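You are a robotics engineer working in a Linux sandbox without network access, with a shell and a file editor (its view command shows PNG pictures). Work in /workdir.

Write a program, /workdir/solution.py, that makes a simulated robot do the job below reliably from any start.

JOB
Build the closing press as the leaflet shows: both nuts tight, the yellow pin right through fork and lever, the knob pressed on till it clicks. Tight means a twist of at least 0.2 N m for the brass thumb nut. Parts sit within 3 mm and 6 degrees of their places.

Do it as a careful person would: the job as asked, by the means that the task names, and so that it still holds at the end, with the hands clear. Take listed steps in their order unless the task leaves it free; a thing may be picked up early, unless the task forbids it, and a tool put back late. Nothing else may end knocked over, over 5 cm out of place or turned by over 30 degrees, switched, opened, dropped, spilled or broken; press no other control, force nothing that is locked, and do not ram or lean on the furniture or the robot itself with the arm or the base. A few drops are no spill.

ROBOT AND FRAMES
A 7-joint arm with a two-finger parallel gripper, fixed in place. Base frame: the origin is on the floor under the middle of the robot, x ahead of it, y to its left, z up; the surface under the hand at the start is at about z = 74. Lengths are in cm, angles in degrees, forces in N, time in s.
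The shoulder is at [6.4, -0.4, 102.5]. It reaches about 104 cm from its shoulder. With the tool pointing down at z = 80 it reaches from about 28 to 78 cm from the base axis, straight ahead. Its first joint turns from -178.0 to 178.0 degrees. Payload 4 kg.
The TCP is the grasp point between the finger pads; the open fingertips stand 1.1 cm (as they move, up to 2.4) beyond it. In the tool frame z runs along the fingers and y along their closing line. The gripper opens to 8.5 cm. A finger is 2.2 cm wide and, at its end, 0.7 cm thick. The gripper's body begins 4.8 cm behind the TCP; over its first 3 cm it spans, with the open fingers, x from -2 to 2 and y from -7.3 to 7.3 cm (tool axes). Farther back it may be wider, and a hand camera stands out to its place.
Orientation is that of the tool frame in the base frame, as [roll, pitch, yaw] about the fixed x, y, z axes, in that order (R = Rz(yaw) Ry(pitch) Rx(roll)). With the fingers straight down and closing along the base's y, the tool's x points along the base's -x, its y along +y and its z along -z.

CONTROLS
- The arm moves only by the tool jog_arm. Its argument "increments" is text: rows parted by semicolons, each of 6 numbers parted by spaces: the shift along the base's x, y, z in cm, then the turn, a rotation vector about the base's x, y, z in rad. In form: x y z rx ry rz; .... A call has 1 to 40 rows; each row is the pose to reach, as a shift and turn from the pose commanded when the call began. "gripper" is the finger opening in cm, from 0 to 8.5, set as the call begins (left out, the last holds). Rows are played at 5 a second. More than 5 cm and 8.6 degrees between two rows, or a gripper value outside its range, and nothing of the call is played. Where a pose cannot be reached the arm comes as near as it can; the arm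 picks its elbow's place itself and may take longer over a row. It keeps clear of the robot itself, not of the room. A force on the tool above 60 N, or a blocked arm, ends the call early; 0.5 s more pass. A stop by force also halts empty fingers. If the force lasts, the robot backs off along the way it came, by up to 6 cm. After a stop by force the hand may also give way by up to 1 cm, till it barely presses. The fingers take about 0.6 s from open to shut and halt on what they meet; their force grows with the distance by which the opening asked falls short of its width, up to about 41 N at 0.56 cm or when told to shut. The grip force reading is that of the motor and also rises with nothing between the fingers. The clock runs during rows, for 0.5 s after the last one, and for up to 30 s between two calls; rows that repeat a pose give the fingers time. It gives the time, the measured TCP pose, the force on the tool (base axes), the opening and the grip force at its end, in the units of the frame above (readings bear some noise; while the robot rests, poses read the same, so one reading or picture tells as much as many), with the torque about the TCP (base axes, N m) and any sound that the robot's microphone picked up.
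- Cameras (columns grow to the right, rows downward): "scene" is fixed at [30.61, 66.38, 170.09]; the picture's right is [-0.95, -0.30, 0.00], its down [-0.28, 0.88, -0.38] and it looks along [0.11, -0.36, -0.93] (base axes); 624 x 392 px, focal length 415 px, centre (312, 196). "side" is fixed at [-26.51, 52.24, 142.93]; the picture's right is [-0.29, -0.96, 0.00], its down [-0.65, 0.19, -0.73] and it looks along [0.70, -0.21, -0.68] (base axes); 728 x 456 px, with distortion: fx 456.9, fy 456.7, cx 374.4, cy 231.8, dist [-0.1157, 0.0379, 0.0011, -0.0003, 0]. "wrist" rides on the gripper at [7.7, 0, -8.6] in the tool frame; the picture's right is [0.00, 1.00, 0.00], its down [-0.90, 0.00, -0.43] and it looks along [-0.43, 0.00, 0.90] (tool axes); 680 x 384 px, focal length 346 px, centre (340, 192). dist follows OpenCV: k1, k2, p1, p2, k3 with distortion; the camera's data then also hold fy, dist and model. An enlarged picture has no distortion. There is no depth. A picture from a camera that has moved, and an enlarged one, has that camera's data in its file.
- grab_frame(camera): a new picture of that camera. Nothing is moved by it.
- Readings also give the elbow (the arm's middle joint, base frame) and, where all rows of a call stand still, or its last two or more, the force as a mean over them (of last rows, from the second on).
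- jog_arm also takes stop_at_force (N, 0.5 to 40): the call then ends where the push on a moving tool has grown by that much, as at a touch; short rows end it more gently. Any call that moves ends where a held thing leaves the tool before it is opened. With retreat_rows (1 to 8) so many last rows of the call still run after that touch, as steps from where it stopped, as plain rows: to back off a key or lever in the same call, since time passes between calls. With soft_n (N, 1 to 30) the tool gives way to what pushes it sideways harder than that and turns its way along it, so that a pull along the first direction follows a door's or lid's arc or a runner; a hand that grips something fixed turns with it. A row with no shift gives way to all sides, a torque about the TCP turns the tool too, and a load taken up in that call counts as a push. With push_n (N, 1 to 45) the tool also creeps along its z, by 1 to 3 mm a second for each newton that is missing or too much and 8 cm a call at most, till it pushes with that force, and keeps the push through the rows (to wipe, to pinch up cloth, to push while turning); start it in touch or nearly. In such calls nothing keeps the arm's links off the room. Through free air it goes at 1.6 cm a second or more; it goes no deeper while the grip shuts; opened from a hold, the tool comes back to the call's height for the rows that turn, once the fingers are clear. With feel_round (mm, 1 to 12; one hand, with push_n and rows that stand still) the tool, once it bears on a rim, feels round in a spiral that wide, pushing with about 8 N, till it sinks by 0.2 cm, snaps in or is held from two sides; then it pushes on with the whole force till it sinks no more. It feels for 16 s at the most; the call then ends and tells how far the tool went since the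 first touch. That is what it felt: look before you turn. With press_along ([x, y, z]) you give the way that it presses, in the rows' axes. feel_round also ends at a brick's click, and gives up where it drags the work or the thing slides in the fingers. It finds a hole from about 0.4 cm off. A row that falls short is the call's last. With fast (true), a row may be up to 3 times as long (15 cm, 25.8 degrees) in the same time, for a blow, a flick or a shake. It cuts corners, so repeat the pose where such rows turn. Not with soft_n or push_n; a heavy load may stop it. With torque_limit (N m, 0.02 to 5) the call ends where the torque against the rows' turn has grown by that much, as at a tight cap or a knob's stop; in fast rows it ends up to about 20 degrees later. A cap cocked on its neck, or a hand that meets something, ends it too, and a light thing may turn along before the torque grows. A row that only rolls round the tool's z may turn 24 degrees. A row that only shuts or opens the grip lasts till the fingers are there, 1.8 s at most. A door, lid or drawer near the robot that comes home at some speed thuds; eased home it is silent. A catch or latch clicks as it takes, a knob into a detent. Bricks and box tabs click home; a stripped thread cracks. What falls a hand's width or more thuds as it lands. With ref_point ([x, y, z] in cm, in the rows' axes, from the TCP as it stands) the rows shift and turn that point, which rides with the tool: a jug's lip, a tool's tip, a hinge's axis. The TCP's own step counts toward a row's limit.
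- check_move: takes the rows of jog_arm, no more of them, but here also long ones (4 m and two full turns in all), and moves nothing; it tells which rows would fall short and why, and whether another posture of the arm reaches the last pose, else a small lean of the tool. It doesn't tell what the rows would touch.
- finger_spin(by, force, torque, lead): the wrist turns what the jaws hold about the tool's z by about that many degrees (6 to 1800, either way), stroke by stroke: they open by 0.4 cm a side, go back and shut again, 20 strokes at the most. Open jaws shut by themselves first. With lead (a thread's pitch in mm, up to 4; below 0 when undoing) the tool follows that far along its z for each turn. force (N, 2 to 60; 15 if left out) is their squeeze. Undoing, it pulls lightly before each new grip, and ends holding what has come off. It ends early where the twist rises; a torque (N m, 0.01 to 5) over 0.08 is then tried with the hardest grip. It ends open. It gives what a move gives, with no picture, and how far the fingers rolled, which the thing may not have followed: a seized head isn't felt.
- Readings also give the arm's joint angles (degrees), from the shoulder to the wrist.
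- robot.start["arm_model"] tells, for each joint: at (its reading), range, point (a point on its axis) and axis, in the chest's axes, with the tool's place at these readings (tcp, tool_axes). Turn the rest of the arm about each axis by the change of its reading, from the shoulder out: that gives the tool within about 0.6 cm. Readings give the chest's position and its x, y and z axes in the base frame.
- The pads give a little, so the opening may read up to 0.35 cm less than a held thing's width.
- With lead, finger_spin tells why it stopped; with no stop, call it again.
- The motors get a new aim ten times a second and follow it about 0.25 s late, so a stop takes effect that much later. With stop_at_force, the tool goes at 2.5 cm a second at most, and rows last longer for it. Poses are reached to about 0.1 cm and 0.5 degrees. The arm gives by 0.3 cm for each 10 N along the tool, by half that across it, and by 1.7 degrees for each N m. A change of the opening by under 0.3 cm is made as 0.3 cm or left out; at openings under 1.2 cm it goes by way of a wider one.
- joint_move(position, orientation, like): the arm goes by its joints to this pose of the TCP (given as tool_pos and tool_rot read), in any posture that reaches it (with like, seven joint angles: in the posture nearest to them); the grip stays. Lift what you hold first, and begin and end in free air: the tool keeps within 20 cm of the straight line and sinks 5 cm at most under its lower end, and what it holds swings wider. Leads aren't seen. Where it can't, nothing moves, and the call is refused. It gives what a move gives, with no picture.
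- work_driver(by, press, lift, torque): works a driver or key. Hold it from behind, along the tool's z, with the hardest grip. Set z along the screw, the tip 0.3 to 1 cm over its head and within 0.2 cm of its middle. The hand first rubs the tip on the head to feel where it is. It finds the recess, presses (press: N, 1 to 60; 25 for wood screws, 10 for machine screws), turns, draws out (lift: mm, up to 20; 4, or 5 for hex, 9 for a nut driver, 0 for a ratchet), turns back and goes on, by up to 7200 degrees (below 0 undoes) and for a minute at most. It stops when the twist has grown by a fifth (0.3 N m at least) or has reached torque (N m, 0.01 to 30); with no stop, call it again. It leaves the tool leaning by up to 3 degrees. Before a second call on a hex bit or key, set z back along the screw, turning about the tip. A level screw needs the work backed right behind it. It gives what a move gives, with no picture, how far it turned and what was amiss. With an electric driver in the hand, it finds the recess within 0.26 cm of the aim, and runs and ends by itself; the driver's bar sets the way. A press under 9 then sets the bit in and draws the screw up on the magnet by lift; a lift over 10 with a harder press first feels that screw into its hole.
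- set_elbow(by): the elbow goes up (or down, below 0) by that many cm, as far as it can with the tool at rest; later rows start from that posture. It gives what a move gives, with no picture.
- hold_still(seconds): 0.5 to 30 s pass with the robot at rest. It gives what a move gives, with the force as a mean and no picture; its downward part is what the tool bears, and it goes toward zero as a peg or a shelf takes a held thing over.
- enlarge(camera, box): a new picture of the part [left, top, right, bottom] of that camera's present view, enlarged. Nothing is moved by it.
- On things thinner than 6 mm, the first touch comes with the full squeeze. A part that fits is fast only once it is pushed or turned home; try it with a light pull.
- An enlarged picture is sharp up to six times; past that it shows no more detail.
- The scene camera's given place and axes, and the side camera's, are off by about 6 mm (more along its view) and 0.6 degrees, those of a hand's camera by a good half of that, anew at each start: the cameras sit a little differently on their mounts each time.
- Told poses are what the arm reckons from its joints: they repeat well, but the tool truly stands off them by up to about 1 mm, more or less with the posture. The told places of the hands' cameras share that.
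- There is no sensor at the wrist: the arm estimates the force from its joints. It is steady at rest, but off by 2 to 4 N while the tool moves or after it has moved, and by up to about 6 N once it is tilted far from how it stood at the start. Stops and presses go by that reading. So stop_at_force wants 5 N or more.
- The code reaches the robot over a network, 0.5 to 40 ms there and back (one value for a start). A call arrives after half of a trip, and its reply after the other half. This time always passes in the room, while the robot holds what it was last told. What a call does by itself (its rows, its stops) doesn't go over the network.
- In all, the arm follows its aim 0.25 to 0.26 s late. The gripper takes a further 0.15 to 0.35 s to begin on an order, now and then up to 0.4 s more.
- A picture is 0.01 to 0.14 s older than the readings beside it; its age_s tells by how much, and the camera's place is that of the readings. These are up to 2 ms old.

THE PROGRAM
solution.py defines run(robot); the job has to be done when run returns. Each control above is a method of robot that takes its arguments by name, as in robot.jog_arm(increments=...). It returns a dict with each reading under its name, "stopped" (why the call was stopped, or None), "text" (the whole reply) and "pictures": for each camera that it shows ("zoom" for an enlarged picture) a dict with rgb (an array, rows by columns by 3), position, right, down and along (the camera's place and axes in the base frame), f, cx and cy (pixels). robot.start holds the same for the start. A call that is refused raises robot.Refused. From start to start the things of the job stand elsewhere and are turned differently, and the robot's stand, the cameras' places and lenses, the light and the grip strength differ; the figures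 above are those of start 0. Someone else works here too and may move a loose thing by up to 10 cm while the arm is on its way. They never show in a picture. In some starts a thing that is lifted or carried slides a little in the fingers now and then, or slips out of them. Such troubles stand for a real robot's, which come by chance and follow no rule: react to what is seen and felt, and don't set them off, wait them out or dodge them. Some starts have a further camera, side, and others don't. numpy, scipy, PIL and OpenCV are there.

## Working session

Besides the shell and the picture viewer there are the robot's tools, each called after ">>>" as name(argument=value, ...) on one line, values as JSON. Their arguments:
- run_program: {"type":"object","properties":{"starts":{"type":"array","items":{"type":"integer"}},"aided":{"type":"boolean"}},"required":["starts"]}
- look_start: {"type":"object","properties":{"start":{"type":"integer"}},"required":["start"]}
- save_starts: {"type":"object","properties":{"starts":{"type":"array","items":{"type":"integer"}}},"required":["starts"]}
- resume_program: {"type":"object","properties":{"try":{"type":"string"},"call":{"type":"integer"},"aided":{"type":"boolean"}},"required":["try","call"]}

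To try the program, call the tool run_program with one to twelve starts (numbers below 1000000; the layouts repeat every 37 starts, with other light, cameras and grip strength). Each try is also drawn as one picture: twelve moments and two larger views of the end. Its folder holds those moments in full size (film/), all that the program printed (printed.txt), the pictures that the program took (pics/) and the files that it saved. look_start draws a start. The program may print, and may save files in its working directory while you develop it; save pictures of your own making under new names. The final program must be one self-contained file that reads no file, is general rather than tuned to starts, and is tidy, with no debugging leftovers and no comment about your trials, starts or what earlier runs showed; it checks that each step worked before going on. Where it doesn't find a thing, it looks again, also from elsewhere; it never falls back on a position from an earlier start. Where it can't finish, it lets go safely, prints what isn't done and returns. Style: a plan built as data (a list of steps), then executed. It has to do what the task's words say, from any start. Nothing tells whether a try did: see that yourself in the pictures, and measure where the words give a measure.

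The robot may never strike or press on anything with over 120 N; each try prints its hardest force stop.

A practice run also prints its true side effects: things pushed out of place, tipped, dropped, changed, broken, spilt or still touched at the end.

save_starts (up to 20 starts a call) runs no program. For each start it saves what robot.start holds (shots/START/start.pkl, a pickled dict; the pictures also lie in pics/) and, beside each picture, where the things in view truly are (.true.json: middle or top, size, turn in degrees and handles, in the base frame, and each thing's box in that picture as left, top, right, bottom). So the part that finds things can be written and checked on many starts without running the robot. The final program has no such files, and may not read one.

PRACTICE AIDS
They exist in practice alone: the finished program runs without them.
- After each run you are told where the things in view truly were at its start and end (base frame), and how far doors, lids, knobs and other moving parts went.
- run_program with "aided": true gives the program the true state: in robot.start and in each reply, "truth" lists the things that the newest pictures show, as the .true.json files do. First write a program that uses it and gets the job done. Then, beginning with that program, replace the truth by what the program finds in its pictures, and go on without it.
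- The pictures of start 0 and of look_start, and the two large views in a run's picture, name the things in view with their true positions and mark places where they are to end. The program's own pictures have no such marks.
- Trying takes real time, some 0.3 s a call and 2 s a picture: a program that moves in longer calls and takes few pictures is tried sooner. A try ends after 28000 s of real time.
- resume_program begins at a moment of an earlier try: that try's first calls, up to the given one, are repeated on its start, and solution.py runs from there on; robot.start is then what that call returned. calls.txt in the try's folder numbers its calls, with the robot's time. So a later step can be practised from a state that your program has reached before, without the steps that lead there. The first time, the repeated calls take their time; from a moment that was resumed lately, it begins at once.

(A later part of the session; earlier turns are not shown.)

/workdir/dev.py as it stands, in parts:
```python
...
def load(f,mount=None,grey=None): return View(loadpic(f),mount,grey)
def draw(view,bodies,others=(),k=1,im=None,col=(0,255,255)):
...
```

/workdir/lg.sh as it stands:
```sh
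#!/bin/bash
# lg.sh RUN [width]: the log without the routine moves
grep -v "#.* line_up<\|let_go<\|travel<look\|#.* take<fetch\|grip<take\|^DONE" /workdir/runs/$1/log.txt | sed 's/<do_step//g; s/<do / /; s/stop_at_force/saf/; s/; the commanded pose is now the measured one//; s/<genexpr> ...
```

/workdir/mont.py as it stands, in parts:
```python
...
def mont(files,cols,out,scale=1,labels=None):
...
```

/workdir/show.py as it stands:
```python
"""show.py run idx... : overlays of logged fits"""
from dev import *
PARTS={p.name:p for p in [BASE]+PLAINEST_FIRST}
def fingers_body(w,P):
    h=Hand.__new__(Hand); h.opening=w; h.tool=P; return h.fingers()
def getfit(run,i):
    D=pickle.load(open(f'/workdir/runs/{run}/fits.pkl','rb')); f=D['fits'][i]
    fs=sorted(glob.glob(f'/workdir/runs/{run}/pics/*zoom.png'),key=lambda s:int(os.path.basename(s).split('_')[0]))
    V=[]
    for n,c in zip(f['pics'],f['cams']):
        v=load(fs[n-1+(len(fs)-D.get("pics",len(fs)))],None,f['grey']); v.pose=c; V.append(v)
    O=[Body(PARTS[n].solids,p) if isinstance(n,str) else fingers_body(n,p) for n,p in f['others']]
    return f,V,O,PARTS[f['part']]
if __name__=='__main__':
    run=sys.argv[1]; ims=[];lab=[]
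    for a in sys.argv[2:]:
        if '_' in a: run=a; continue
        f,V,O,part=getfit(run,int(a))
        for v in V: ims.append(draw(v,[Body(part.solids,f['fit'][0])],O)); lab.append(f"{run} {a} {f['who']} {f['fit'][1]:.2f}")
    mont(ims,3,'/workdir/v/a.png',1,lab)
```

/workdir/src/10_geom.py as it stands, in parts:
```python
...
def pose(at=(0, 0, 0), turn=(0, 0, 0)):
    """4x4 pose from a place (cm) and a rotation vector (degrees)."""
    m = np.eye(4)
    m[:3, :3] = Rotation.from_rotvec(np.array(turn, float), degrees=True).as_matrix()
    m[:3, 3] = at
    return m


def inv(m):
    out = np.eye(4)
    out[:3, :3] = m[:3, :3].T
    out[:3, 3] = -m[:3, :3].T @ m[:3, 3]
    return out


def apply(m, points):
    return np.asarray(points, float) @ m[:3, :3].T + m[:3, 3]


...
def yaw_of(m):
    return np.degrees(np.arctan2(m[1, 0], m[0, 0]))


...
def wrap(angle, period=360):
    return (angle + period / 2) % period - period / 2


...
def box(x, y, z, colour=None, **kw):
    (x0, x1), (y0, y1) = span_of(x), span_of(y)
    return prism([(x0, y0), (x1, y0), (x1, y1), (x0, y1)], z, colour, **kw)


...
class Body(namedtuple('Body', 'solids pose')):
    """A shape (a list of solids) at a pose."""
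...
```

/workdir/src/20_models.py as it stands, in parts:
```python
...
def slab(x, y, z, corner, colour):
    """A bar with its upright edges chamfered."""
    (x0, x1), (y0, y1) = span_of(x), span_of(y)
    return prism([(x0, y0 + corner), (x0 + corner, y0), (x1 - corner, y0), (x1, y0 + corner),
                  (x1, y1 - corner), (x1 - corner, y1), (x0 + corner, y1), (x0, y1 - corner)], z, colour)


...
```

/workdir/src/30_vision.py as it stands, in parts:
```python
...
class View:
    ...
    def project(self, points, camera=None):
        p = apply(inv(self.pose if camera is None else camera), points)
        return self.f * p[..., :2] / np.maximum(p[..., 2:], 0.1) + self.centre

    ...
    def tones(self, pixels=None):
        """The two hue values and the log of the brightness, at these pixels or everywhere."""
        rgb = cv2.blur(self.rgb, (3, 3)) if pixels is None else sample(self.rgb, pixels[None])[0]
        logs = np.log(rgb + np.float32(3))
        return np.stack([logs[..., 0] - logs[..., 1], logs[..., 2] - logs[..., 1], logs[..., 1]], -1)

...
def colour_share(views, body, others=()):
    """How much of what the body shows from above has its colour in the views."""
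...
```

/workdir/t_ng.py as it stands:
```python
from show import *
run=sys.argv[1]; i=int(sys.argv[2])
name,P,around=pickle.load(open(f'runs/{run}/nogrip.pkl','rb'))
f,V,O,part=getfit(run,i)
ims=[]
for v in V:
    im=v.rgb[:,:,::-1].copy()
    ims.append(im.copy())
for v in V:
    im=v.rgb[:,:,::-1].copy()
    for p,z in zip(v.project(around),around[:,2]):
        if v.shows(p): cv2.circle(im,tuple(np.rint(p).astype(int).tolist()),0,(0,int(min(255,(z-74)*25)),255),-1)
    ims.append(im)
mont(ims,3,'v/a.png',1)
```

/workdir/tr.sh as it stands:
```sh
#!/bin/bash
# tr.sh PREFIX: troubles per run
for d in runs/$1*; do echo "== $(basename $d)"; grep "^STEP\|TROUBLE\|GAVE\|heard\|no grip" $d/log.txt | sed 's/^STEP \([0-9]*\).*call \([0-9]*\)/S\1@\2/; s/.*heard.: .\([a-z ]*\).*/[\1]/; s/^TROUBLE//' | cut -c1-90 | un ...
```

```bash
cd /workdir && ./tr.sh 029 900; cat x/res.py; ./lg.sh 029_start4 200 | sed -n '/^STEP 8/,$p' | head -90
```

```text
== 029_start1
 S0@41; the die is no longer where it was; no grip x5; the fingers have no room at the die; no grip x5; the fingers have no room at the die; no grip x5; the fingers have no room at the die; no grip x5; the fingers have no room at the die; no grip x5; the fingers have no room at the die; [thud]; the part slipped out of the fingers; GAVE UP the die does not go into its place;

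== 029_start17
 S3@159; no grip x3; the fingers have no room at the ram bar; no grip x3; the fingers have no room at the ram bar; no grip x3; the fingers have no room at the ram bar; no grip x3; the fingers have no room at the ram bar; no grip x3; the fingers have no room at the ram bar; no grip x3; the fingers have no room at the ram bar; no grip x3; the fingers have no room at the ram bar; no grip x3; the fingers have no room at the ram bar; GAVE UP the ram bar does not go into its place;

== 029_start18
 S4@212; the punch is no longer where it was x8; GAVE UP the punch does not go into its place;

== 029_start2
 S9@352; the nut does not come tight; the nut would not turn (the grip shut on nothing) x7; GAVE UP the thumb nut does not go into its place;

== 029_start4
 S6@207; the spacer is no longer where it was; S8@272; the nut does not come tight x2; the nut would not turn (the grip shut on nothing); the nut does not come tight x5; GAVE UP the thumb nut does not go into its place;

== 029_start5
 S2@95; the spring is no longer where it was; S8@327; no grip x4; the fingers have no room at the thumb nut; no grip x4; the fingers have no room at the thumb nut; no grip x4; the fingers have no room at the thumb nut; no grip x4; the fingers have no room at the thumb nut; no grip x4; the fingers have no room at the thumb nut; no grip x4; the fingers have no room at the thumb nut; no grip x4; the fingers have no room at the thumb nut; no grip x4; the fingers have no room at the thumb nut; GAVE UP the thumb nut does not go into its place;

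== 029_start6
 S0@42; no grip; S4@282; no grip x4; the fingers have no room at the punch; no grip x4; the fingers have no room at the punch; no grip x4; the fingers have no room at the punch; no grip x4; the fingers have no room at the punch; no grip x4; the fingers have no room at the punch; no grip x4; the fingers have no room at the punch; no grip x4; the fingers have no room at the punch; no grip x4; the fingers have no room at the punch; GAVE UP the punch does not go into its place;

== 029_start9
 S0@42; no grip; S2@142; GAVE UP the spring is not to be seen;

def run(robot):
    b = Builder(_Robot(robot)); _restore(b, RUN, FROM)
    try:
        for index in range(FROM, TO): do_step(b, index)
    except (Trouble, GiveUp) as e: print('Trouble', e)
    finally: _pickle.dump(dict(pics=_S['pics'], fits=_S['fits'], frame=b.bench.frame, mount=b.hand.mount), open('fits.pkl', 'wb'))
STEP 8 left thumb nut call 272
 fit96 measure thumb nut score 0.88 n269 d[-0.01 0.05 -0.08] r[0. 0. 0.] truth-fit [-0.06 0.03 -0.02] tilt 0 yaw 113.0
 fit97 measure thumb nut score 0.88 n270 d[-0.01 0.02 -0.13] r[-2. 0. -0.] truth-fit [-0.06 0.06 0.03] tilt 0 yaw 113.0
 grip cost 46 pick [11. -2. 10.] place [24. -4. 9.] r 62.74 11528 cpu 1.707
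 fit98 take thumb nut score 0.92 n345 d[-0.02 0. 0. ] r[0. 0. 0.] truth-fit [-0.05 0.03 -0.02] tilt 0 yaw 113.0
 fit99 check_hold thumb nut score 0.95 n276 d[-0.02 0.01 0.01] r[ 0. 0.2 -0. ] inhand err [ 0.04 -0.05 -0. ] at [ 0.11 -0.04 2.03] tilt 0
 fit100 check_hold thumb nut score 0.95 n275 d[-0.05 0.01 0.04] r[-0. 0.2 0. ] inhand err [ 0.07 -0.05 -0.04] at [ 0.11 -0.04 2.03] tilt 0
 fit101 check_hold thumb nut score 0.96 n276 d[ 0.01 -0.01 0.01] r[-0. -0. 0.] inhand err [ 0.09 -0.05 -0.05] at [ 0.16 -0.05 1.99] tilt 1
 fit102 check_hold thumb nut score 0.95 n274 d[-0.01 -0.01 0.05] r[-0. -0.3 0. ] inhand err [ 0.11 -0.05 -0.09] at [ 0.16 -0.05 1.99] tilt 1
 fit103 sight_host base score 0.79 n273 d[ 0.01 0.08 -0.02] r[ 0. 0. -0.] 
 #291 t528 advance<work_in<insert {'saf': 7} p[28.29, 51.17, 88.48] F[-0.5, -1.0, -0.8] w2.6 q3=-3 q7=19 
left 0.673
 fit104 inspect base score 0.93 n363 d[-0.07 0.12 0.02] r[ 0. 0. -0.] 
 fit105 inspect base score 0.87 n149 d[-0.04 -0.06 0.01] r[ 0. 0. -0.] 
 fit106 inspect thumb nut score 0.93 n239 d[-0.01 -0.01 0.75] r[-0.2 -0.7 0. ] truth-fit [ 0.02 0.03 -0.05] tilt 0 yaw 128.0
 fit107 sight_host base score 0.96 n224 d[-0.02 0.06 0.01] r[0. 0. 0.] 
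 #301 t544 come_to<screw_tight p[28.29, 50.92, 91.34] F[0.1, 0.7, 0.9] w3.64 q3=16 q7=78 
 #302 t545 advance<screw_tight {'saf': 7} p[28.26, 50.95, 88.52] F[0.2, -0.3, -0.1] w3.64 q3=17 q7=78 
 #303 t595 finger_spin screw_tight {'by': 720, 'lead': 1.25, 'torque': 0.3} p[28.24, 50.93, 88.36] F[0.6, -0.5, 0.5] w4.0 q3=25 q7=-97 {'fingers rolled': 720.0, 'strokes': 5}
 #304 t600 unwind<screw_tight p[28.28, 50.95, 88.23] F[1.2, 0.2, -0.1] w4.0 q3=-17 q7=45 
 #305 t601 unwind<screw_tight p[28.3, 50.98, 88.26] F[-0.1, -0.9, -0.6] w4.0 q3=-21 q7=57 
 #306 t650 finger_spin screw_tight {'by': 720, 'lead': 1.25, 'torque': 0.3} p[28.28, 50.96, 88.01] F[0.3, -0.6, -0.4] w3.89 q3=16 q7=-102 {'fingers rolled': 720.0, 'strokes': 5}
 #307 t655 unwind<screw_tight p[28.22, 50.87, 88.02] F[0.4, -1.2, -1.6] w3.89 q3=-25 q7=35 
 #308 t656 unwind<screw_tight p[28.27, 50.91, 88.01] F[0.2, 0.6, 0.2] w3.89 q3=-30 q7=53 
 #309 t706 finger_spin screw_tight {'by': 720, 'lead': 1.25, 'torque': 0.3} p[28.29, 50.93, 87.74] F[0.9, -0.8, -0.5] w3.89 q3=13 q7=-103 {'fingers rolled': 720.0, 'strokes': 5}
 #310 t711 unwind<screw_tight p[28.29, 50.92, 87.83] F[-0.3, -0.4, 0.0] w3.89 q3=-27 q7=33 
 #311 t712 unwind<screw_tight p[28.19, 50.97, 87.8] F[1.1, -0.3, 0.4] w3.89 q3=-32 q7=51 
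 #312 t714 grip<last_twist<screw_tight {'gripper': 0.0} p[28.22, 51.0, 87.81] F[2.2, 1.4, 0.8] w2.55 q3=-32 q7=51 
 #313 t718 last_twist<screw_tight {'torque_limit': 0.45} p[28.28, 51.02, 87.8] F[2.4, 4.0, -0.2] w2.55 q3=-22 q7=18 
 #314 t720 grip<last_twist<screw_tight {'gripper': 3.89} p[28.28, 51.02, 87.8] F[0.3, 0.8, -0.2] w3.89 q3=-22 q7=18 
 #315 t721 last_twist<screw_tight p[28.25, 50.99, 87.81] F[0.9, 1.0, 0.6] w3.89 q3=-21 q7=12 
twist 0.42 0.11
 #316 t723 last_twist<screw_tight p[28.21, 50.93, 87.83] F[-0.1, -0.1, -0.4] w3.89 q3=-32 q7=51 
 #317 t725 grip<last_twist<screw_tight {'gripper': 0.0} p[28.26, 50.95, 87.84] F[1.8, 1.2, 0.1] w2.55 q3=-32 q7=51 
 #318 t726 last_twist<screw_tight {'torque_limit': 0.45} p[28.25, 50.98, 87.84] F[0.6, -0.3, -0.4] w2.55 q3=-30 q7=45 stopped in row 4: the torque grew by the amount asked 
 #319 t728 grip<last_twist<screw_tight {'gripper': 3.89} p[28.24, 50.98, 87.84] F[0.3, -0.6, -0.5] w3.89 q3=-30 q7=45 
 #320 t729 last_twist<screw_tight p[28.24, 50.96, 87.81] F[-0.4, -1.0, 0.1] w3.89 q3=-29 q7=40 
twist -0.09 0.07
 #321 t730 last_twist<screw_tight p[28.2, 50.96, 87.82] F[0.1, 0.2, -0.2] w3.89 q3=-32 q7=51 
 #322 t742 finger_spin screw_tight {'by': 720, 'lead': 1.25, 'torque': 0.3} p[28.27, 51.03, 87.81] F[-0.9, -0.3, -1.6] w3.95 q3=-30 q7=45 the twist at the wrist rose to the torque asked for {'fingers 
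 #323 t743 unwind<screw_tight p[28.23, 50.86, 87.83] F[-0.9, -0.6, -0.5] w3.95 q3=-32 q7=51 
 #324 t745 grip<last_twist<screw_tight {'gripper': 0.0} p[28.3, 50.95, 87.86] F[1.5, 3.1, -0.5] w2.63 q3=-32 q7=51 
 #325 t746 last_twist<screw_tight {'torque_limit': 0.45} p[28.3, 50.94, 87.85] F[1.7, 0.7, 0.2] w2.55 q3=-30 q7=43 stopped in row 5: the torque grew by the amount asked 
 #326 t748 grip<last_twist<screw_tight {'gripper': 3.95} p[28.3, 50.95, 87.85] F[0.8, 0.4, -0.2] w3.95 q3=-30 q7=44 
 #327 t749 last_twist<screw_tight p[28.22, 50.98, 87.81] F[0.3, 1.1, -0.6] w3.95 q3=-28 q7=39 
twist -0.28 -0.15
 #328 t750 last_twist<screw_tight p[28.23, 50.89, 87.85] F[0.1, 1.2, -1.5] w3.95 q3=-32 q7=52 
 #329 t762 finger_spin screw_tight {'by': 720, 'lead': 1.25, 'torque': 0.3} p[28.24, 51.04, 87.85] F[1.1, 0.1, -1.1] w3.95 q3=-29 q7=42 the twist at the wrist rose to the torque asked for {'fingers ro
 #330 t763 unwind<screw_tight p[28.23, 50.95, 87.9] F[1.4, 0.0, -0.7] w3.95 q3=-32 q7=51 
 #331 t765 grip<last_twist<screw_tight {'gripper': 0.0} p[28.26, 50.98, 87.9] F[2.4, 1.6, -0.7] w2.69 q3=-32 q7=51 
 #332 t766 last_twist<screw_tight {'torque_limit': 0.45} p[28.31, 50.94, 87.88] F[1.6, -0.2, 0.8] w2.55 q3=-29 q7=41 stopped in row 6: the torque grew by the amount asked 
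 #333 t768 grip<last_twist<screw_tight {'gripper': 3.95} p[28.3, 50.93, 87.88] F[1.1, -0.2, -0.4] w4.0 q3=-29 q7=41 
 #334 t769 last_twist<screw_tight p[28.28, 50.93, 87.87] F[-0.4, -0.4, -0.6] w4.0 q3=-27 q7=36 
twist -0.1 0.18
 #335 t770 last_twist<screw_tight p[28.22, 50.88, 87.85] F[-1.0, -0.3, -0.4] w4.0 q3=-32 q7=52 
 #336 t782 finger_spin screw_tight {'by': 720, 'lead': 1.25, 'torque': 0.3} p[28.29, 50.96, 87.87] F[0.5, 0.5, -0.9] w3.95 q3=-29 q7=42 the twist at the wrist rose to the torque asked for {'fingers ro
 #337 t783 unwind<screw_tight p[28.27, 50.94, 87.82] F[0.5, 0.1, 0.2] w3.95 q3=-32 q7=51 
 #338 t785 grip<last_twist<screw_tight {'gripper': 0.0} p[28.31, 50.93, 87.86] F[1.8, 1.7, -0.2] w2.69 q3=-32 q7=51 
 #339 t787 last_twist<screw_tight {'torque_limit': 0.45} p[28.29, 50.97, 87.86] F[1.7, 0.2, 0.0] w2.6 q3=-28 q7=39 stopped in row 6: the torque grew by the amount asked 
 #340 t789 grip<last_twist<screw_tight {'gripper': 3.95} p[28.29, 50.97, 87.86] F[1.0, -0.1, -0.2] w4.0 q3=-28 q7=39 
 #341 t790 last_twist<screw_tight p[28.27, 50.99, 87.84] F[0.4, 0.8, 0.9] w4.0 q3=-27 q7=34 
twist -0.04 0.0
 #342 t791 last_twist<screw_tight p[28.21, 50.91, 87.8] F[-0.1, -0.1, -1.6] w4.0 q3=-31 q7=51 
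 #343 t803 finger_spin screw_tight {'by': 720, 'lead': 1.25, 'torque': 0.3} p[28.24, 51.04, 87.82] F[1.2, -0.9, 0.0] w3.95 q3=-30 q7=45 the twist at the wrist rose to the torque asked for {'fingers ro
 #344 t804 unwind<screw_tight p[28.29, 50.91, 87.88] F[-0.1, 0.7, 0.2] w3.95 q3=-31 q7=51 
 #345 t806 grip<last_twist<screw_tight {'gripper': 0.0} p[28.32, 50.93, 87.89] F[0.9, 2.0, 0.6] w2.63 q3=-31 q7=51 
 #346 t807 last_twist<screw_tight {'torque_limit': 0.45} p[28.3, 50.97, 87.89] F[0.7, 0.4, 0.2] w2.6 q3=-29 q7=42 stopped in row 5: the torque grew by the amount asked 
 #347 t809 grip<last_twist<screw_tight {'gripper': 3.95} p[28.29, 50.97, 87.89] F[0.7, 0.6, -0.2] w4.0 q3=-29 q7=43 
 #348 t810 last_twist<screw_tight p[28.32, 50.94, 87.85] F[-0.5, 0.4, -1.1] w4.0 q3=-28 q7=38 
twist -0.02 -0.08
 #349 t811 last_twist<screw_tight p[28.26, 50.9, 87.79] F[1.7, 0.4, -0.3] w4.0 q3=-32 q7=52 
 #350 t823 finger_spin screw_tight {'by': 720, 'lead': 1.25, 'torque': 0.3} p[28.29, 50.98, 87.77] F[0.6, 1.0, -0.7] w3.95 q3=-29 q7=44 the twist at the wrist rose to the torque asked for {'fingers ro
 #351 t824 unwind<screw_tight p[28.28, 50.93, 87.86] F[1.1, 0.6, -2.1] w4.0 q3=-31 q7=51 
 #352 t826 grip<last_twist<screw_tight {'gripper': 0.0} p[28.26, 50.98, 87.87] F[2.8, 2.1, -1.7] w2.69 q3=-31 q7=51 
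 #353 t827 last_twist<screw_tight {'torque_limit': 0.45} p[28.3, 50.93, 87.87] F[0.9, 1.3, -0.5] w2.55 q3=-29 q7=42 stopped in row 5: the torque grew by the amount asked 
 #354 t829 grip<last_twist<screw_tight {'gripper': 4.0} p[28.3, 50.93, 87.87] F[-0.1, -0.1, -0.5] w3.95 q3=-29 q7=42 
 #355 t830 last_twist<screw_tight p[28.3, 50.91, 87.85] F[-0.1, 0.6, -0.8] w3.95 q3=-27 q7=38 
twist -0.16 0.06
 #356 t831 last_twist<screw_tight p[28.29, 50.95, 87.88] F[-1.1, 0.4, -1.2] w3.95 q3=-31 q7=51 
TROUBLE the nut does not come tight
 fit108 inspect base score 0.95 n363 d[-0.12 0.15 0.01] r[ 0. 0. -0.] 
 fit109 inspect base score 0.90 n149 d[-0.02 -0.04 -0. ] r[ 0. 0. -0.1] 
 fit110 inspect thumb nut score 0.89 n198 d[-0.02 -0.01 -0.03] r[-1.1 -0.7 -0. ] truth-fit [ 0.03 0.03 -0.08] tilt 0 yaw 89.0
 fit111 sight_host base score 0.98 n227 d[ 0.01 0.07 -0.01] r[ 0. 0. -0.] 
 #366 t845 come_to<screw_tight p[28.29, 50.92, 91.28] F[-0.2, 0.1, -0.3] w3.64 q3=-2 q7=68 
 #367 t847 advance<screw_tight {'saf': 7} p[28.31, 50.91, 88.51] F[0.2, 0.6, -0.7] w3.64 q3=-3 q7=68 
 #368 t859 finger_spin screw_tight {'by': 720, 'lead': 1.25, 'torque': 0.3} p[28.29, 50.93, 88.54] F[-1.4, 0.5, -1.2] w3.95 q3=-1 q7=59 the twist at the wrist rose to the torque asked for {'fingers ro
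 #369 t860 unwind<screw_tight p[28.32, 50.92, 88.56] F[0.0, 0.2, -0.8] w3.95 q3=-4 q7=67 
 #370 t861 grip<last_twist<screw_tight {'gripper': 0.0} p[28.3, 50.93, 88.51] F[0.0, -0.9, -0.6] w2.69 q3=-4 q7=67 
 #371 t863 last_twist<screw_tight {'torque_limit': 0.45} p[28.27, 50.96, 88.51] F[0.3, -0.7, -1.2] w2.55 q3=-1 q7=57 stopped in row 6: the torque grew by the amount asked 
```

```bash
cd /workdir && ls runs/029_start6 | head -30; for s in 1 5 6 17 18 9; do echo "=== $s"; ./lg.sh 029_start$s 170 | awk '/^STEP/{buf=""} {buf=buf "\n" $0} END{print buf}' | head -14; done
```

```text
calls.txt
film
film.png
fits.pkl
log.txt
nogrip.pkl
pics
printed.txt
solution.py
state_0.pkl
state_1.pkl
state_2.pkl
state_3.pkl
state_4.pkl
=== 1

STEP 0 die into the pocket call 41
 fit1 measure die score 0.97 n458 d[-0.02 0.09 -0.15] r[ 0. 0. -1.5] truth-fit [-0.02 0.02 0.08] tilt 0 yaw 55.0
 fit2 measure die score 0.97 n453 d[-0.02 0.09 -0.21] r[ 0.1 0.1 -1.5] truth-fit [-0.01 0.03 0.14] tilt 0 yaw 55.0
 grip cost 52 pick [-0. 0. 5.] place [86. -5. 0.] r 43.616 9550 cpu 0.143
 fit3 take die score 0.06 n479 d[ 0.08 -0.06 0. ] r[ 0. 0. -0.] truth-fit [-1.59 -4.72 0.08] tilt 0 yaw 55.0
TROUBLE the die is no longer where it was
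 fit4 measure die score 0.09 n467 d[-0.15 -0.44 -0.01] r[ 0. 0. -1.] truth-fit [-1.37 -4.34 0.09] tilt 0 yaw 55.0
 fit5 measure die score 0.10 n447 d[-0.21 -0.47 -0.12] r[-0.9 2.1 -0.6] truth-fit [-1.31 -4.31 0.2 ] tilt 0 yaw 55.0
 fit6 measure die score 0.91 n457 d[ 0.04 -0.04 -0.16] r[ 0. 0. -1.] truth-fit [-0.02 0.11 0.09] tilt 0 yaw 55.0
 fit7 measure die score 0.94 n451 d[-0. -0.09 -0.22] r[-2.2 1.9 -1. ] truth-fit [0.02 0.17 0.15] tilt 0 yaw 55.0
 fit8 measure die score 0.91 n536 d[ 0.04 -0.03 -0.15] r[ 0. 0. -1.] truth-fit [-0.02 0.11 0.08] tilt 0 yaw 55.0
 fit9 measure die score 0.94 n537 d[ 0. -0.09 -0.2 ] r[-2.1 1.9 -1. ] truth-fit [0.02 0.17 0.13] tilt 0 yaw 55.0
 fit10 measure die score 0.58 n522 d[-0.37 0.13 0. ] r[ 0. -0. -2.4] truth-fit [ 0.29 -0.15 -0.47] tilt 0 yaw 55.0
=== 5

STEP 8 left thumb nut call 327
 fit114 measure thumb nut score 0.94 n171 d[-0.05 0.06 -0.03] r[0. 0. 0.] truth-fit [-0.01 -0.02 -0.09] tilt 0 yaw -102.0
 fit115 measure thumb nut score 0.93 n167 d[-0.1 0.09 -0.02] r[3.3 4.6 0. ] truth-fit [ 0.04 -0.05 -0.1 ] tilt 0 yaw -102.0
 no grip
 no grip
 no grip
 no grip
TROUBLE the fingers have no room at the thumb nut
 fit116 measure thumb nut score 0.94 n171 d[-0. -0.02 -0.02] r[0. 0. 0.] truth-fit [-0. -0. -0.07] tilt 0 yaw -102.0
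 fit117 measure thumb nut score 0.95 n169 d[-0.04 0.02 -0.01] r[ 3.4 3.8 -0. ] truth-fit [ 0.03 -0.03 -0.08] tilt 0 yaw -102.0
 no grip
 no grip
 no grip
=== 6

STEP 4 punch into the ram bar call 282
 fit94 measure punch score 0.83 n269 d[0.02 0.08 0.04] r[0. 0. 0.] truth-fit [-0.02 -0.03 -0.06] tilt 0 yaw 17.0
 fit95 measure punch score 0.83 n271 d[0.02 0.1 0.09] r[ 0.4 -0.3 -0. ] truth-fit [-0.03 -0.04 -0.11] tilt 0 yaw 17.0
 no grip
 no grip
 no grip
 no grip
TROUBLE the fingers have no room at the punch
 fit96 measure punch score 0.81 n271 d[-0.05 -0.04 -0.04] r[0. 0. 0.] truth-fit [ 0.03 0.01 -0.02] tilt 0 yaw 17.0
 fit97 measure punch score 0.82 n274 d[-0.06 -0.01 -0.18] r[ 1.3 -0.2 -0. ] truth-fit [ 0.04 -0.02 0.12] tilt 0 yaw 17.0
 no grip
 no grip
 no grip
=== 17

STEP 3 ram bar onto the posts call 159
 fit45 measure ram bar score 0.88 n950 d[-0.05 0.07 0.03] r[0. 0. 0.2] truth-fit [-0.04 0.01 -0.07] tilt 0 yaw 135.0
 fit46 measure ram bar score 0.87 n946 d[-0.06 0.07 0.04] r[-2. 1.6 0.2] truth-fit [-0.03 0.01 -0.08] tilt 0 yaw 135.0
 no grip
 no grip
 no grip
TROUBLE the fingers have no room at the ram bar
 fit47 measure ram bar score 0.82 n941 d[-0.01 0.03 -0.06] r[ 0. 0. -0.1] truth-fit [-0.04 -0.02 -0.01] tilt 0 yaw 135.0
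 fit48 measure ram bar score 0.83 n937 d[-0.03 0.03 -0.11] r[-2.7 2.2 0. ] truth-fit [-0.01 -0.02 0.04] tilt 0 yaw 135.0
 no grip
 no grip
 no grip
TROUBLE the fingers have no room at the ram bar
=== 18

STEP 4 punch into the ram bar call 212
 fit67 measure punch score 0.93 n279 d[-0.07 0. 0. ] r[0. 0. 0.] truth-fit [0.09 0.01 0. ] tilt 0 yaw 131.0
 fit68 measure punch score 0.94 n279 d[-0.07 0.01 0.03] r[ 0.2 -0. -0. ] truth-fit [ 0.09 0.01 -0.02] tilt 0 yaw 131.0
 grip cost 28 pick [ 9. -0. -0.] place [-21. -0. 0.] r 54.404 9485 cpu 0.171
 fit69 take punch score 0.98 n412 d[-0.02 0.01 0. ] r[0. 0. 0.] truth-fit [ 0.11 -0. 0. ] tilt 0 yaw 131.0
TROUBLE the punch is no longer where it was
 fit70 measure punch score 0.94 n279 d[-0. 0.01 0. ] r[0. 0. 0.] truth-fit [ 0.1 -0. 0. ] tilt 0 yaw 131.0
 fit71 measure punch score 0.94 n279 d[0. 0.02 0.01] r[ 0.3 -0.1 0. ] truth-fit [ 0.09 -0. -0.01] tilt 0 yaw 131.0
 grip cost 28 pick [ 9. -0. -0.] place [-21. -0. 0.] r 54.413 9487 cpu 0.202
 fit72 take punch score 0.99 n412 d[-0.02 0. 0. ] r[0. 0. 0.] truth-fit [ 0.12 -0.01 0. ] tilt 0 yaw 131.0
TROUBLE the punch is no longer where it was
 fit73 measure punch score 0.93 n279 d[-0.02 -0.01 0.02] r[0. 0. 0.] truth-fit [ 0.11 0.01 -0.02] tilt 0 yaw 131.0
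 fit74 measure punch score 0.93 n279 d[-0.01 -0. 0.04] r[ 0.4 -0.2 0. ] truth-fit [ 0.11 0. -0.04] tilt 0 yaw 131.0
=== 9

STEP 2 right spring call 142
 fit30 measure spring score 0.07 n313 d[ 0.13 -0.05 0. ] r[0. 0. 0.] truth-fit [ 36.83 -12.6 1.48] tilt 0 yaw -101.0
 fit31 measure spring score 0.19 n274 d[-0.11 0.44 -0.04] r[ 0.1 -1.6 -0. ] truth-fit [ 37.07 -13.09 1.51] tilt 0 yaw -101.0
 fit32 measure spring score 0.51 n225 d[ 0.12 0.07 -0. ] r[ 0. 0. -0.5] truth-fit [ 30.72 -24.76 2.88] tilt 0 yaw -101.0
 fit33 measure spring score 0.64 n222 d[-0.03 0.01 0.34] r[ 4.5 -4.9 0.5] truth-fit [ 30.87 -24.7 2.54] tilt 0 yaw -101.0
 fit34 measure spring score 0.30 n213 d[-0.19 -0.17 -0.01] r[ 0. -0. -0.6] truth-fit [ 38.61 -31.02 2.89] tilt 0 yaw -101.0
 fit35 measure spring score 0.30 n210 d[-0.18 -0.16 -0.09] r[ 0.3 0.3 -0.6] truth-fit [ 38.6 -31.03 2.96] tilt 0 yaw -101.0
 fit36 measure spring score 0.35 n110 d[-0.08 -0. -0.01] r[0. 0. 0.] truth-fit [ 20.25 -16.93 1.48] tilt 0 yaw -101.0
 fit37 measure spring score 0.37 n110 d[-0.05 -0.01 -0.03] r[ 0.1 -0.9 0. ] truth-fit [ 20.22 -16.92 1.51] tilt 0 yaw -101.0
 fit38 measure spring score 0.30 n297 d[ 0.08 -0.28 -0. ] r[-0. 0. -0.] truth-fit [-19.4 -2.06 2.88] tilt 0 yaw -101.0
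 fit39 measure spring score 0.34 n300 d[ 0.13 -0.38 -0.23] r[ 0.2 0.2 -1.5] truth-fit [-19.46 -1.96 3.11] tilt 0 yaw -101.0
 fit40 measure spring score 0.30 n301 d[-0.1 0.3 -0.01] r[-0. 0. 0.] truth-fit [-20.02 -1.59 2.89] tilt 0 yaw -101.0
 fit41 measure spring score 0.34 n296 d[-0.34 0.26 -0.26] r[-0.1 -0.1 -0.7] truth-fit [-19.79 -1.55 3.14] tilt 0 yaw -101.0
```

```bash
cd /workdir && python3 t_ng.py 029_start1 4 && cp v/a.png v/b1.png; python3 t_ng.py 029_start5 114 && cp v/a.png v/b2.png; python3 t_ng.py 029_start6 94 && cp v/a.png v/b3.png; python3 -c "
import cv2,numpy as np
ims=[cv2.imread(f'/workdir/v/b{i}.png') for i in (1,2,3)]
print([i.shape for i in ims])
im=np.vstack(ims); cv2.imwrite('/workdir/v/a.png',cv2.resize(im,None,fx=0.75,fy=0.75,interpolation=cv2.INTER_AREA))"
```

```text
[(768, 2040, 3), (768, 2040, 3), (768, 2040, 3)]
```

View /workdir/v/a.png

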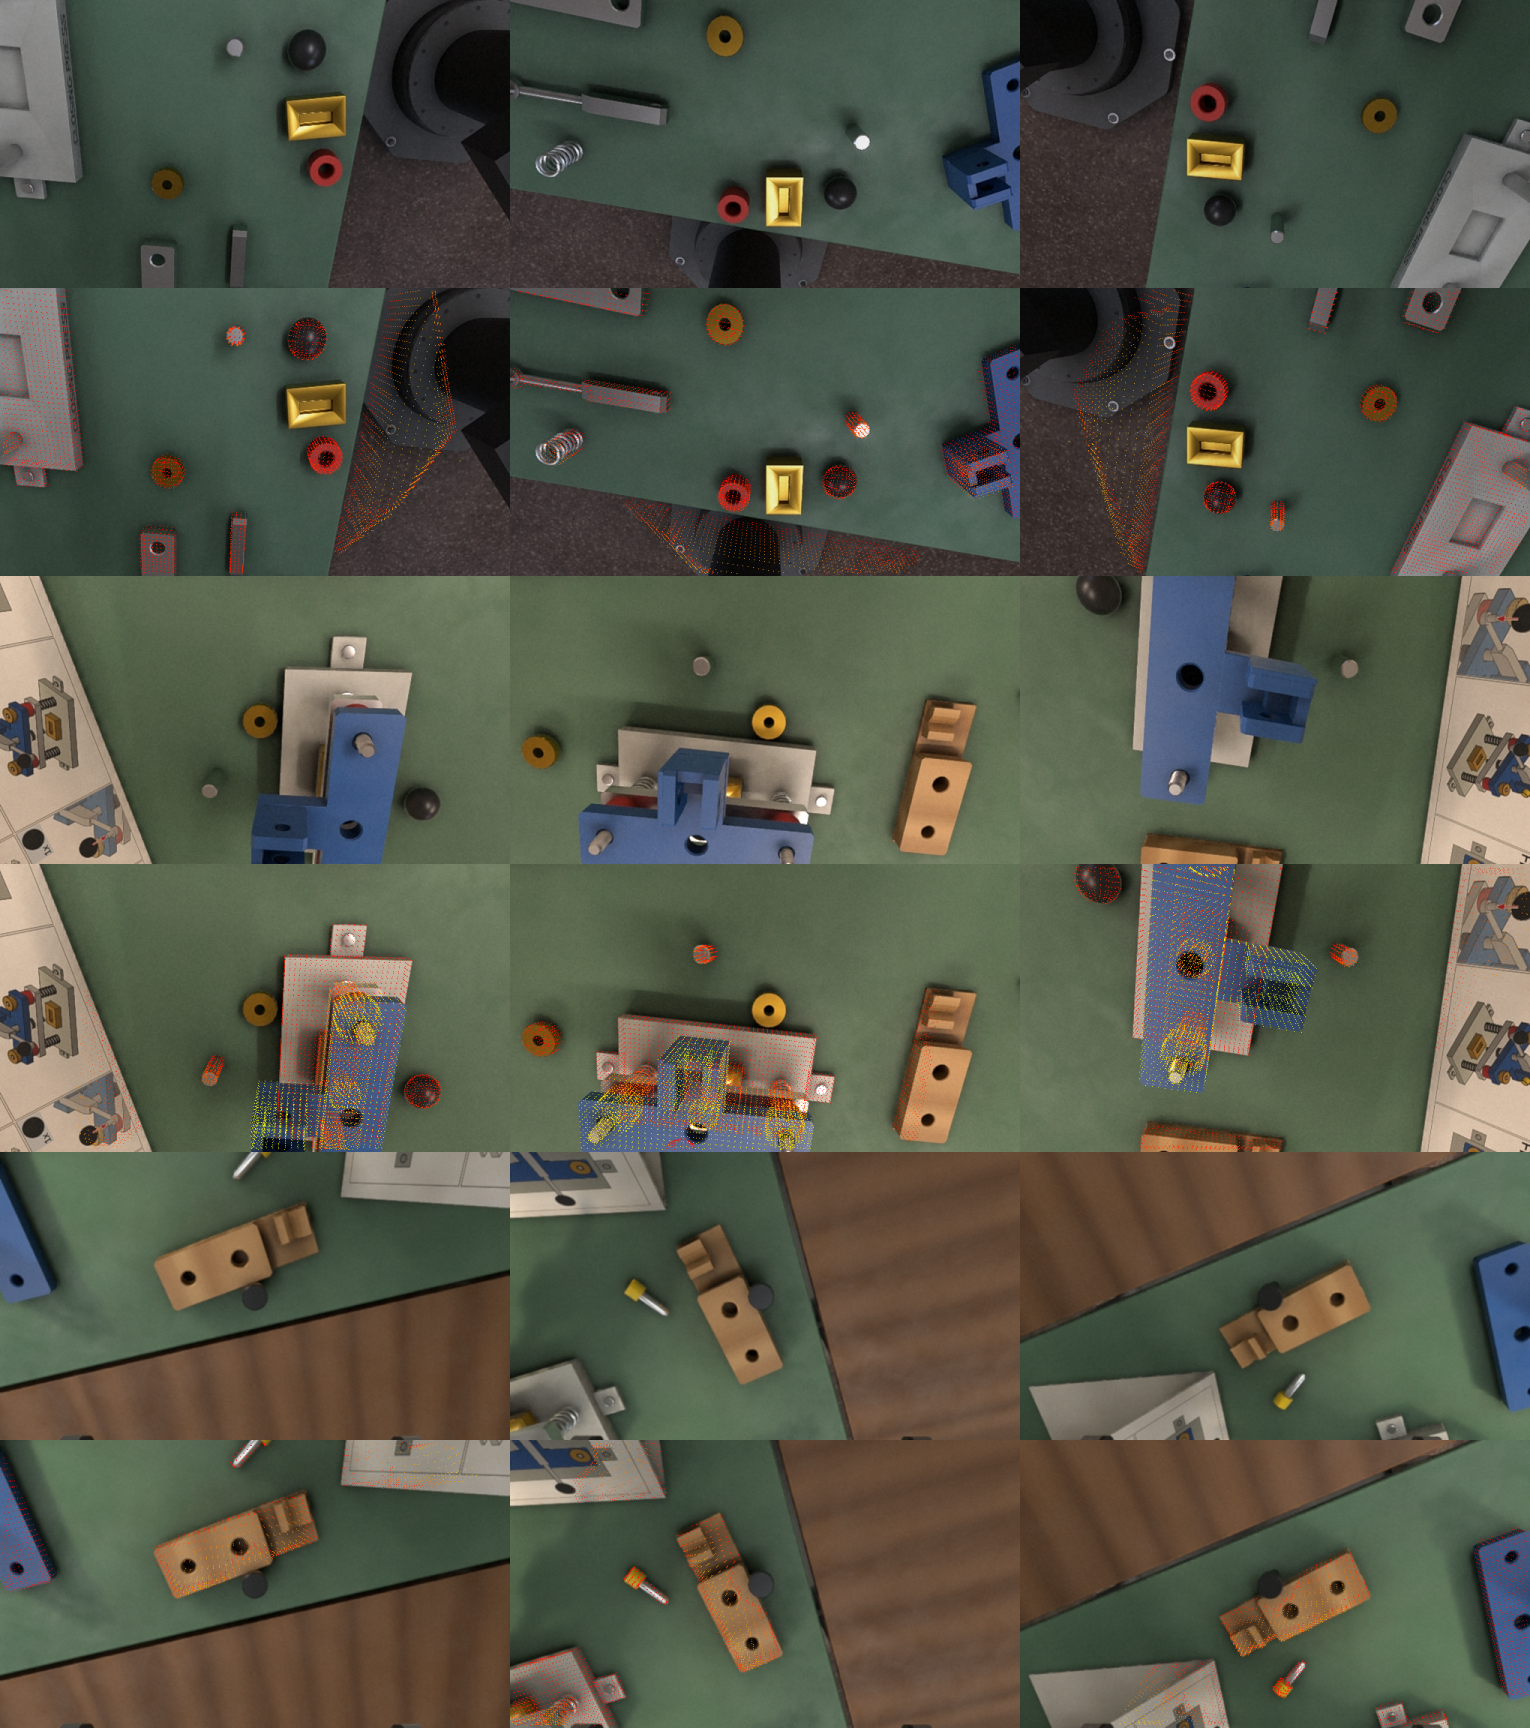

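```bash
cd /workdir && python3 -c "
from show import *
L=pickle.load(open('layouts.pkl','rb')); print(sorted(set(range(37))-set(L)))
P,T=L[6]
for t in T: print({k:v for k,v in t.items() if k not in('box',)})
ims=[];lab=[]
for run,i in (('029_start17',45),('029_start18',67),('029_start18',69),):
    f,V,O,part=getfit(run,i)
    for v in V: ims.append(draw(v,[Body(part.solids,f['fit'][0])],O)); lab.append(f'{run} {i}')
    print(colour_share(V,Body(part.solids,f['fit'][0]),O), V[0].grey, V[0].tones(V[0].project(apply(f['fit'][0],[[0,0,3.8],[0.5,0,3.8]]))))
im=cv2.imread('shots/9/pics/000_scene.png') if os.path.exists('shots/9/pics/000_scene.png') else None
print(glob.glob('shots/9/pics/*'))
mont(ims,4,'/workdir/v/a.png',0.7,lab)
" 2>&1 | cut -c1-260
```

```text
[5, 7, 23, 25, 33]
{'name': 'brass die', 'centre': [49.9, 36.4, 75.1], 'size': [4.4, 3.0, 2.2], 'yaw': 65.0, 'tilt': 0, 'foot_top_z': [74.0, 76.2]}
{'name': 'ram bar', 'centre': [21.2, 49.1, 74.7], 'size': [14.0, 3.0, 1.4], 'yaw': -73.0, 'tilt': 0, 'foot_top_z': [74.0, 75.4]}
{'name': 'black punch', 'centre': [68.0, 33.0, 75.9], 'size': [2.0, 2.0, 3.8], 'yaw': 17.0, 'tilt': 0, 'foot_top_z': [74.0, 77.8]}
{'name': 'blue bridge', 'centre': [47.1, 26.7, 76.5], 'size': [14.0, 7.7, 5.0], 'yaw': 136.0, 'tilt': 0, 'foot_top_z': [74.0, 79.0]}
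{'name': 'push rod', 'centre': [38.7, 39.2, 75.9], 'size': [1.2, 1.2, 3.9], 'yaw': -120.0, 'tilt': 0, 'foot_top_z': [74.0, 77.9]}
{'name': 'steel lever', 'centre': [33.5, 41.6, 75.4], 'size': [1.4, 12.5, 2.7], 'yaw': 138.0, 'tilt': 0, 'foot_top_z': [74.0, 76.7]}
{'name': 'yellow pivot pin', 'centre': [62.9, 41.0, 74.6], 'size': [3.8, 1.4, 1.4], 'yaw': 77.0, 'tilt': 13, 'foot_top_z': [73.5, 75.6]}
{'name': 'return spring', 'centre': [50.8, 54.5, 76.2], 'size': [1.8, 1.8, 4.5], 'yaw': -141.0, 'tilt': 0, 'foot_top_z': [74.0, 78.5]}
{'name': 'red spacer', 'centre': [36.7, 65.1, 75.0], 'size': [2.6, 2.5, 2.1], 'yaw': -59.0, 'tilt': 0, 'foot_top_z': [74.0, 76.1]}
{'name': 'return spring', 'centre': [51.4, 49.7, 76.2], 'size': [1.8, 1.8, 4.5], 'yaw': -29.0, 'tilt': 0, 'foot_top_z': [74.0, 78.5]}
{'name': 'red spacer', 'centre': [28.8, 64.8, 75.0], 'size': [2.6, 2.5, 2.1], 'yaw': 108.0, 'tilt': 0, 'foot_top_z': [74.0, 76.1]}
{'name': 'black ball knob', 'centre': [37.0, 24.6, 75.3], 'size': [2.8, 2.7, 2.5], 'yaw': -41.0, 'tilt': 0, 'foot_top_z': [74.0, 76.5]}
{'name': 'brass thumb nut', 'centre': [25.4, 58.7, 74.7], 'size': [2.7, 2.6, 1.5], 'yaw': 35.0, 'tilt': 0, 'foot_top_z': [74.0, 75.5]}
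{'name': 'brass thumb nut', 'centre': [36.4, 51.9, 74.7], 'size': [2.7, 2.6, 1.5], 'yaw': -34.0, 'tilt': 0, 'foot_top_z': [74.0, 75.5]}
{'name': 'pin rack', 'centre': [65.7, 34.7, 75.1], 'size': [4.0, 12.4, 2.3], 'yaw': -38.0, 'tilt': 0, 'foot_top_z': [74.0, 76.3]}
1.0 [ 0.    -0.044  5.017] [[ 0.032 -0.033  4.804]
 [-0.307 -0.268  3.526]]
0.8701180744777475 [-0.006 -0.026  5.024] [[-0.026  0.074  3.664]
 [-0.026  0.05   3.664]]
0.07356948228882834 [-0.006 -0.026  5.024] [[-0.01   0.068  4.595]
 [-0.029  0.047  4.644]]
['shots/9/pics/000_wrist.true.json', 'shots/9/pics/000_scene.png', 'shots/9/pics/000_side.true.json', 'shots/9/pics/000_wrist.json', 'shots/9/pics/000_scene.json', 'shots/9/pics/000_scene.true.json', 'shots/9/pics/000_wrist.png', 'shots/9/pics/000_side.json', 
```

View /workdir/v/a.png

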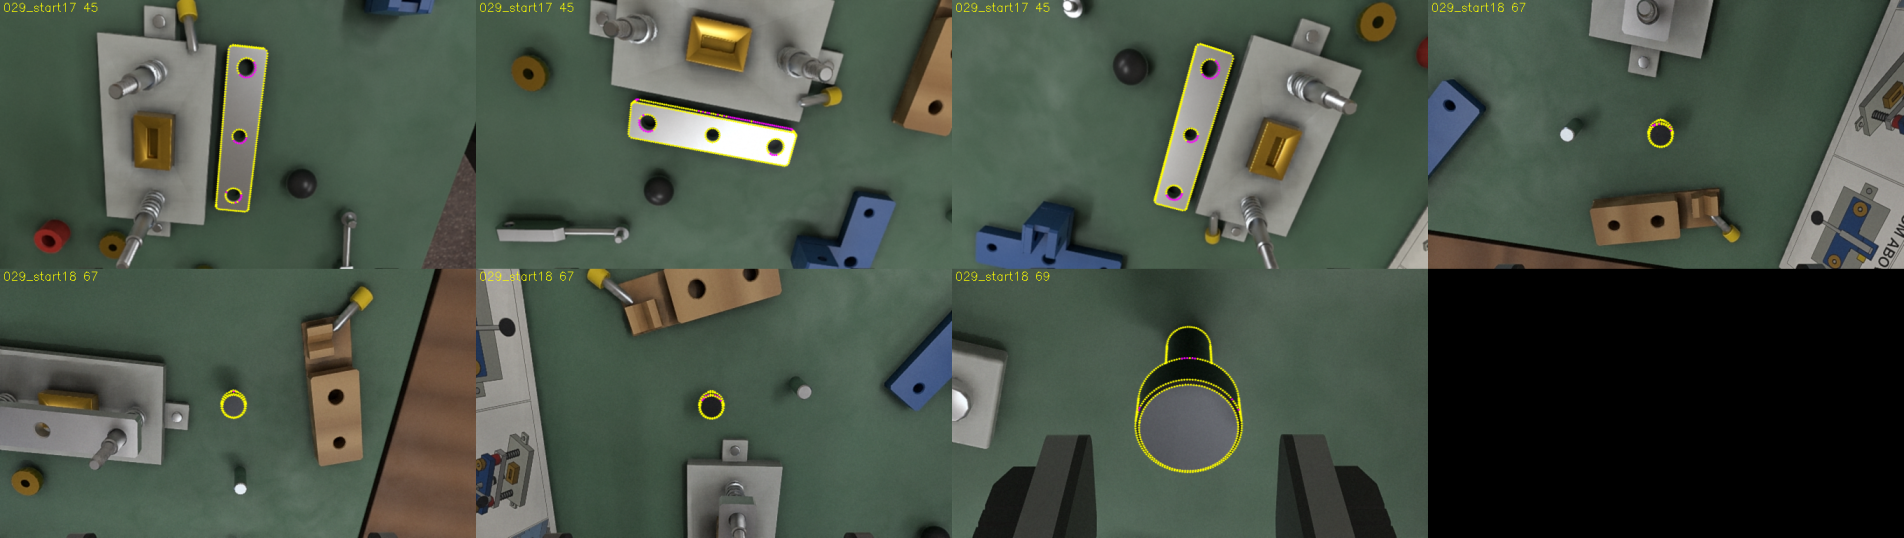

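```bash
cd /workdir && cat > m8.py <<'E'
from show import *
def rack(w=2.0,y0=-6.2,y1=1.8,h=2.3,w2=1.7,y2=6.2,h2=0.5,cx=0.9,cy0=3.2,cy1=5.4,ch=1.3,c=0.2):
    return [slab(w,(y0,y1),(0,h),c,'wood'),box(w2,(y1,y2),(0,h2),'wood'),box((-1.7,cx),(cy0,cy1),(h2,ch),'wood',drawn=False)]
L=pickle.load(open('layouts.pkl','rb'))
ims=[]
for run,i,s in (('029_start6',94,6),('029_start18',67,18)):
    f,V,O,part=getfit(run,i)
    t=[t for t in L[s][1] if 'rack' in t['name']][0]
    P=pose([*t['centre'][:2],74],t['yaw']*Z)
    print(apply(inv(L[s][0]),t['centre']),yaw_of(inv(L[s][0])@P))
    for v in V:
        c=v.project(np.array(t['centre']))
        im=draw(v,[Body(rack(),P)],[],3)
        x,y=np.clip((c*3).astype(int),[330,330],[2040-330,1152-330]); ims.append(im[y-330:y+330,x-330:x+330])
cv2.imwrite('v/a.png',np.vstack([np.hstack(ims[:3]),np.hstack(ims[3:])]))
for s,(B,T) in L.items():
    t=[t for t in T if 'rack' in t['name']]
    if t: print(s,apply(inv(B),t[0]['centre'])[:2].round(1),round(wrap(t[0]['yaw']-yaw_of(B))),end='; ')
E
python3 m8.py
```

```text
[21.251  4.4    1.1  ] 6.6900746486816365
[15.861  1.37   1.1  ] 14.568928652590769
0 [18.8  3.3] 0; 1 [18.5  3.7] 0; 2 [17.3  2.9] 0; 3 [18.9  2.5] 0; 4 [18.   3.8] 0; 6 [21.3  4.4] 7; 8 [18.7  2.4] -1; 9 [17.2  3.6] 1; 11 [17.4  3.5] 0; 13 [18.7  1.9] 0; 14 [18.3  1.2] -1; 16 [18.3  1.9] 0; 18 [15.9  1.4] 15; 21 [18.5  2. ] 0; 22 [18.8  3.4] 0; 24 [17.4  4. ] 0; 27 [18.8  3.3] 0; 29 [18.2  3.8] 0; 32 [16.5  3.1] 0; 34 [18.3  2.4] 0; 35 [18.4  2.5] 0; 36 [18.5  2.9] 1; 
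```

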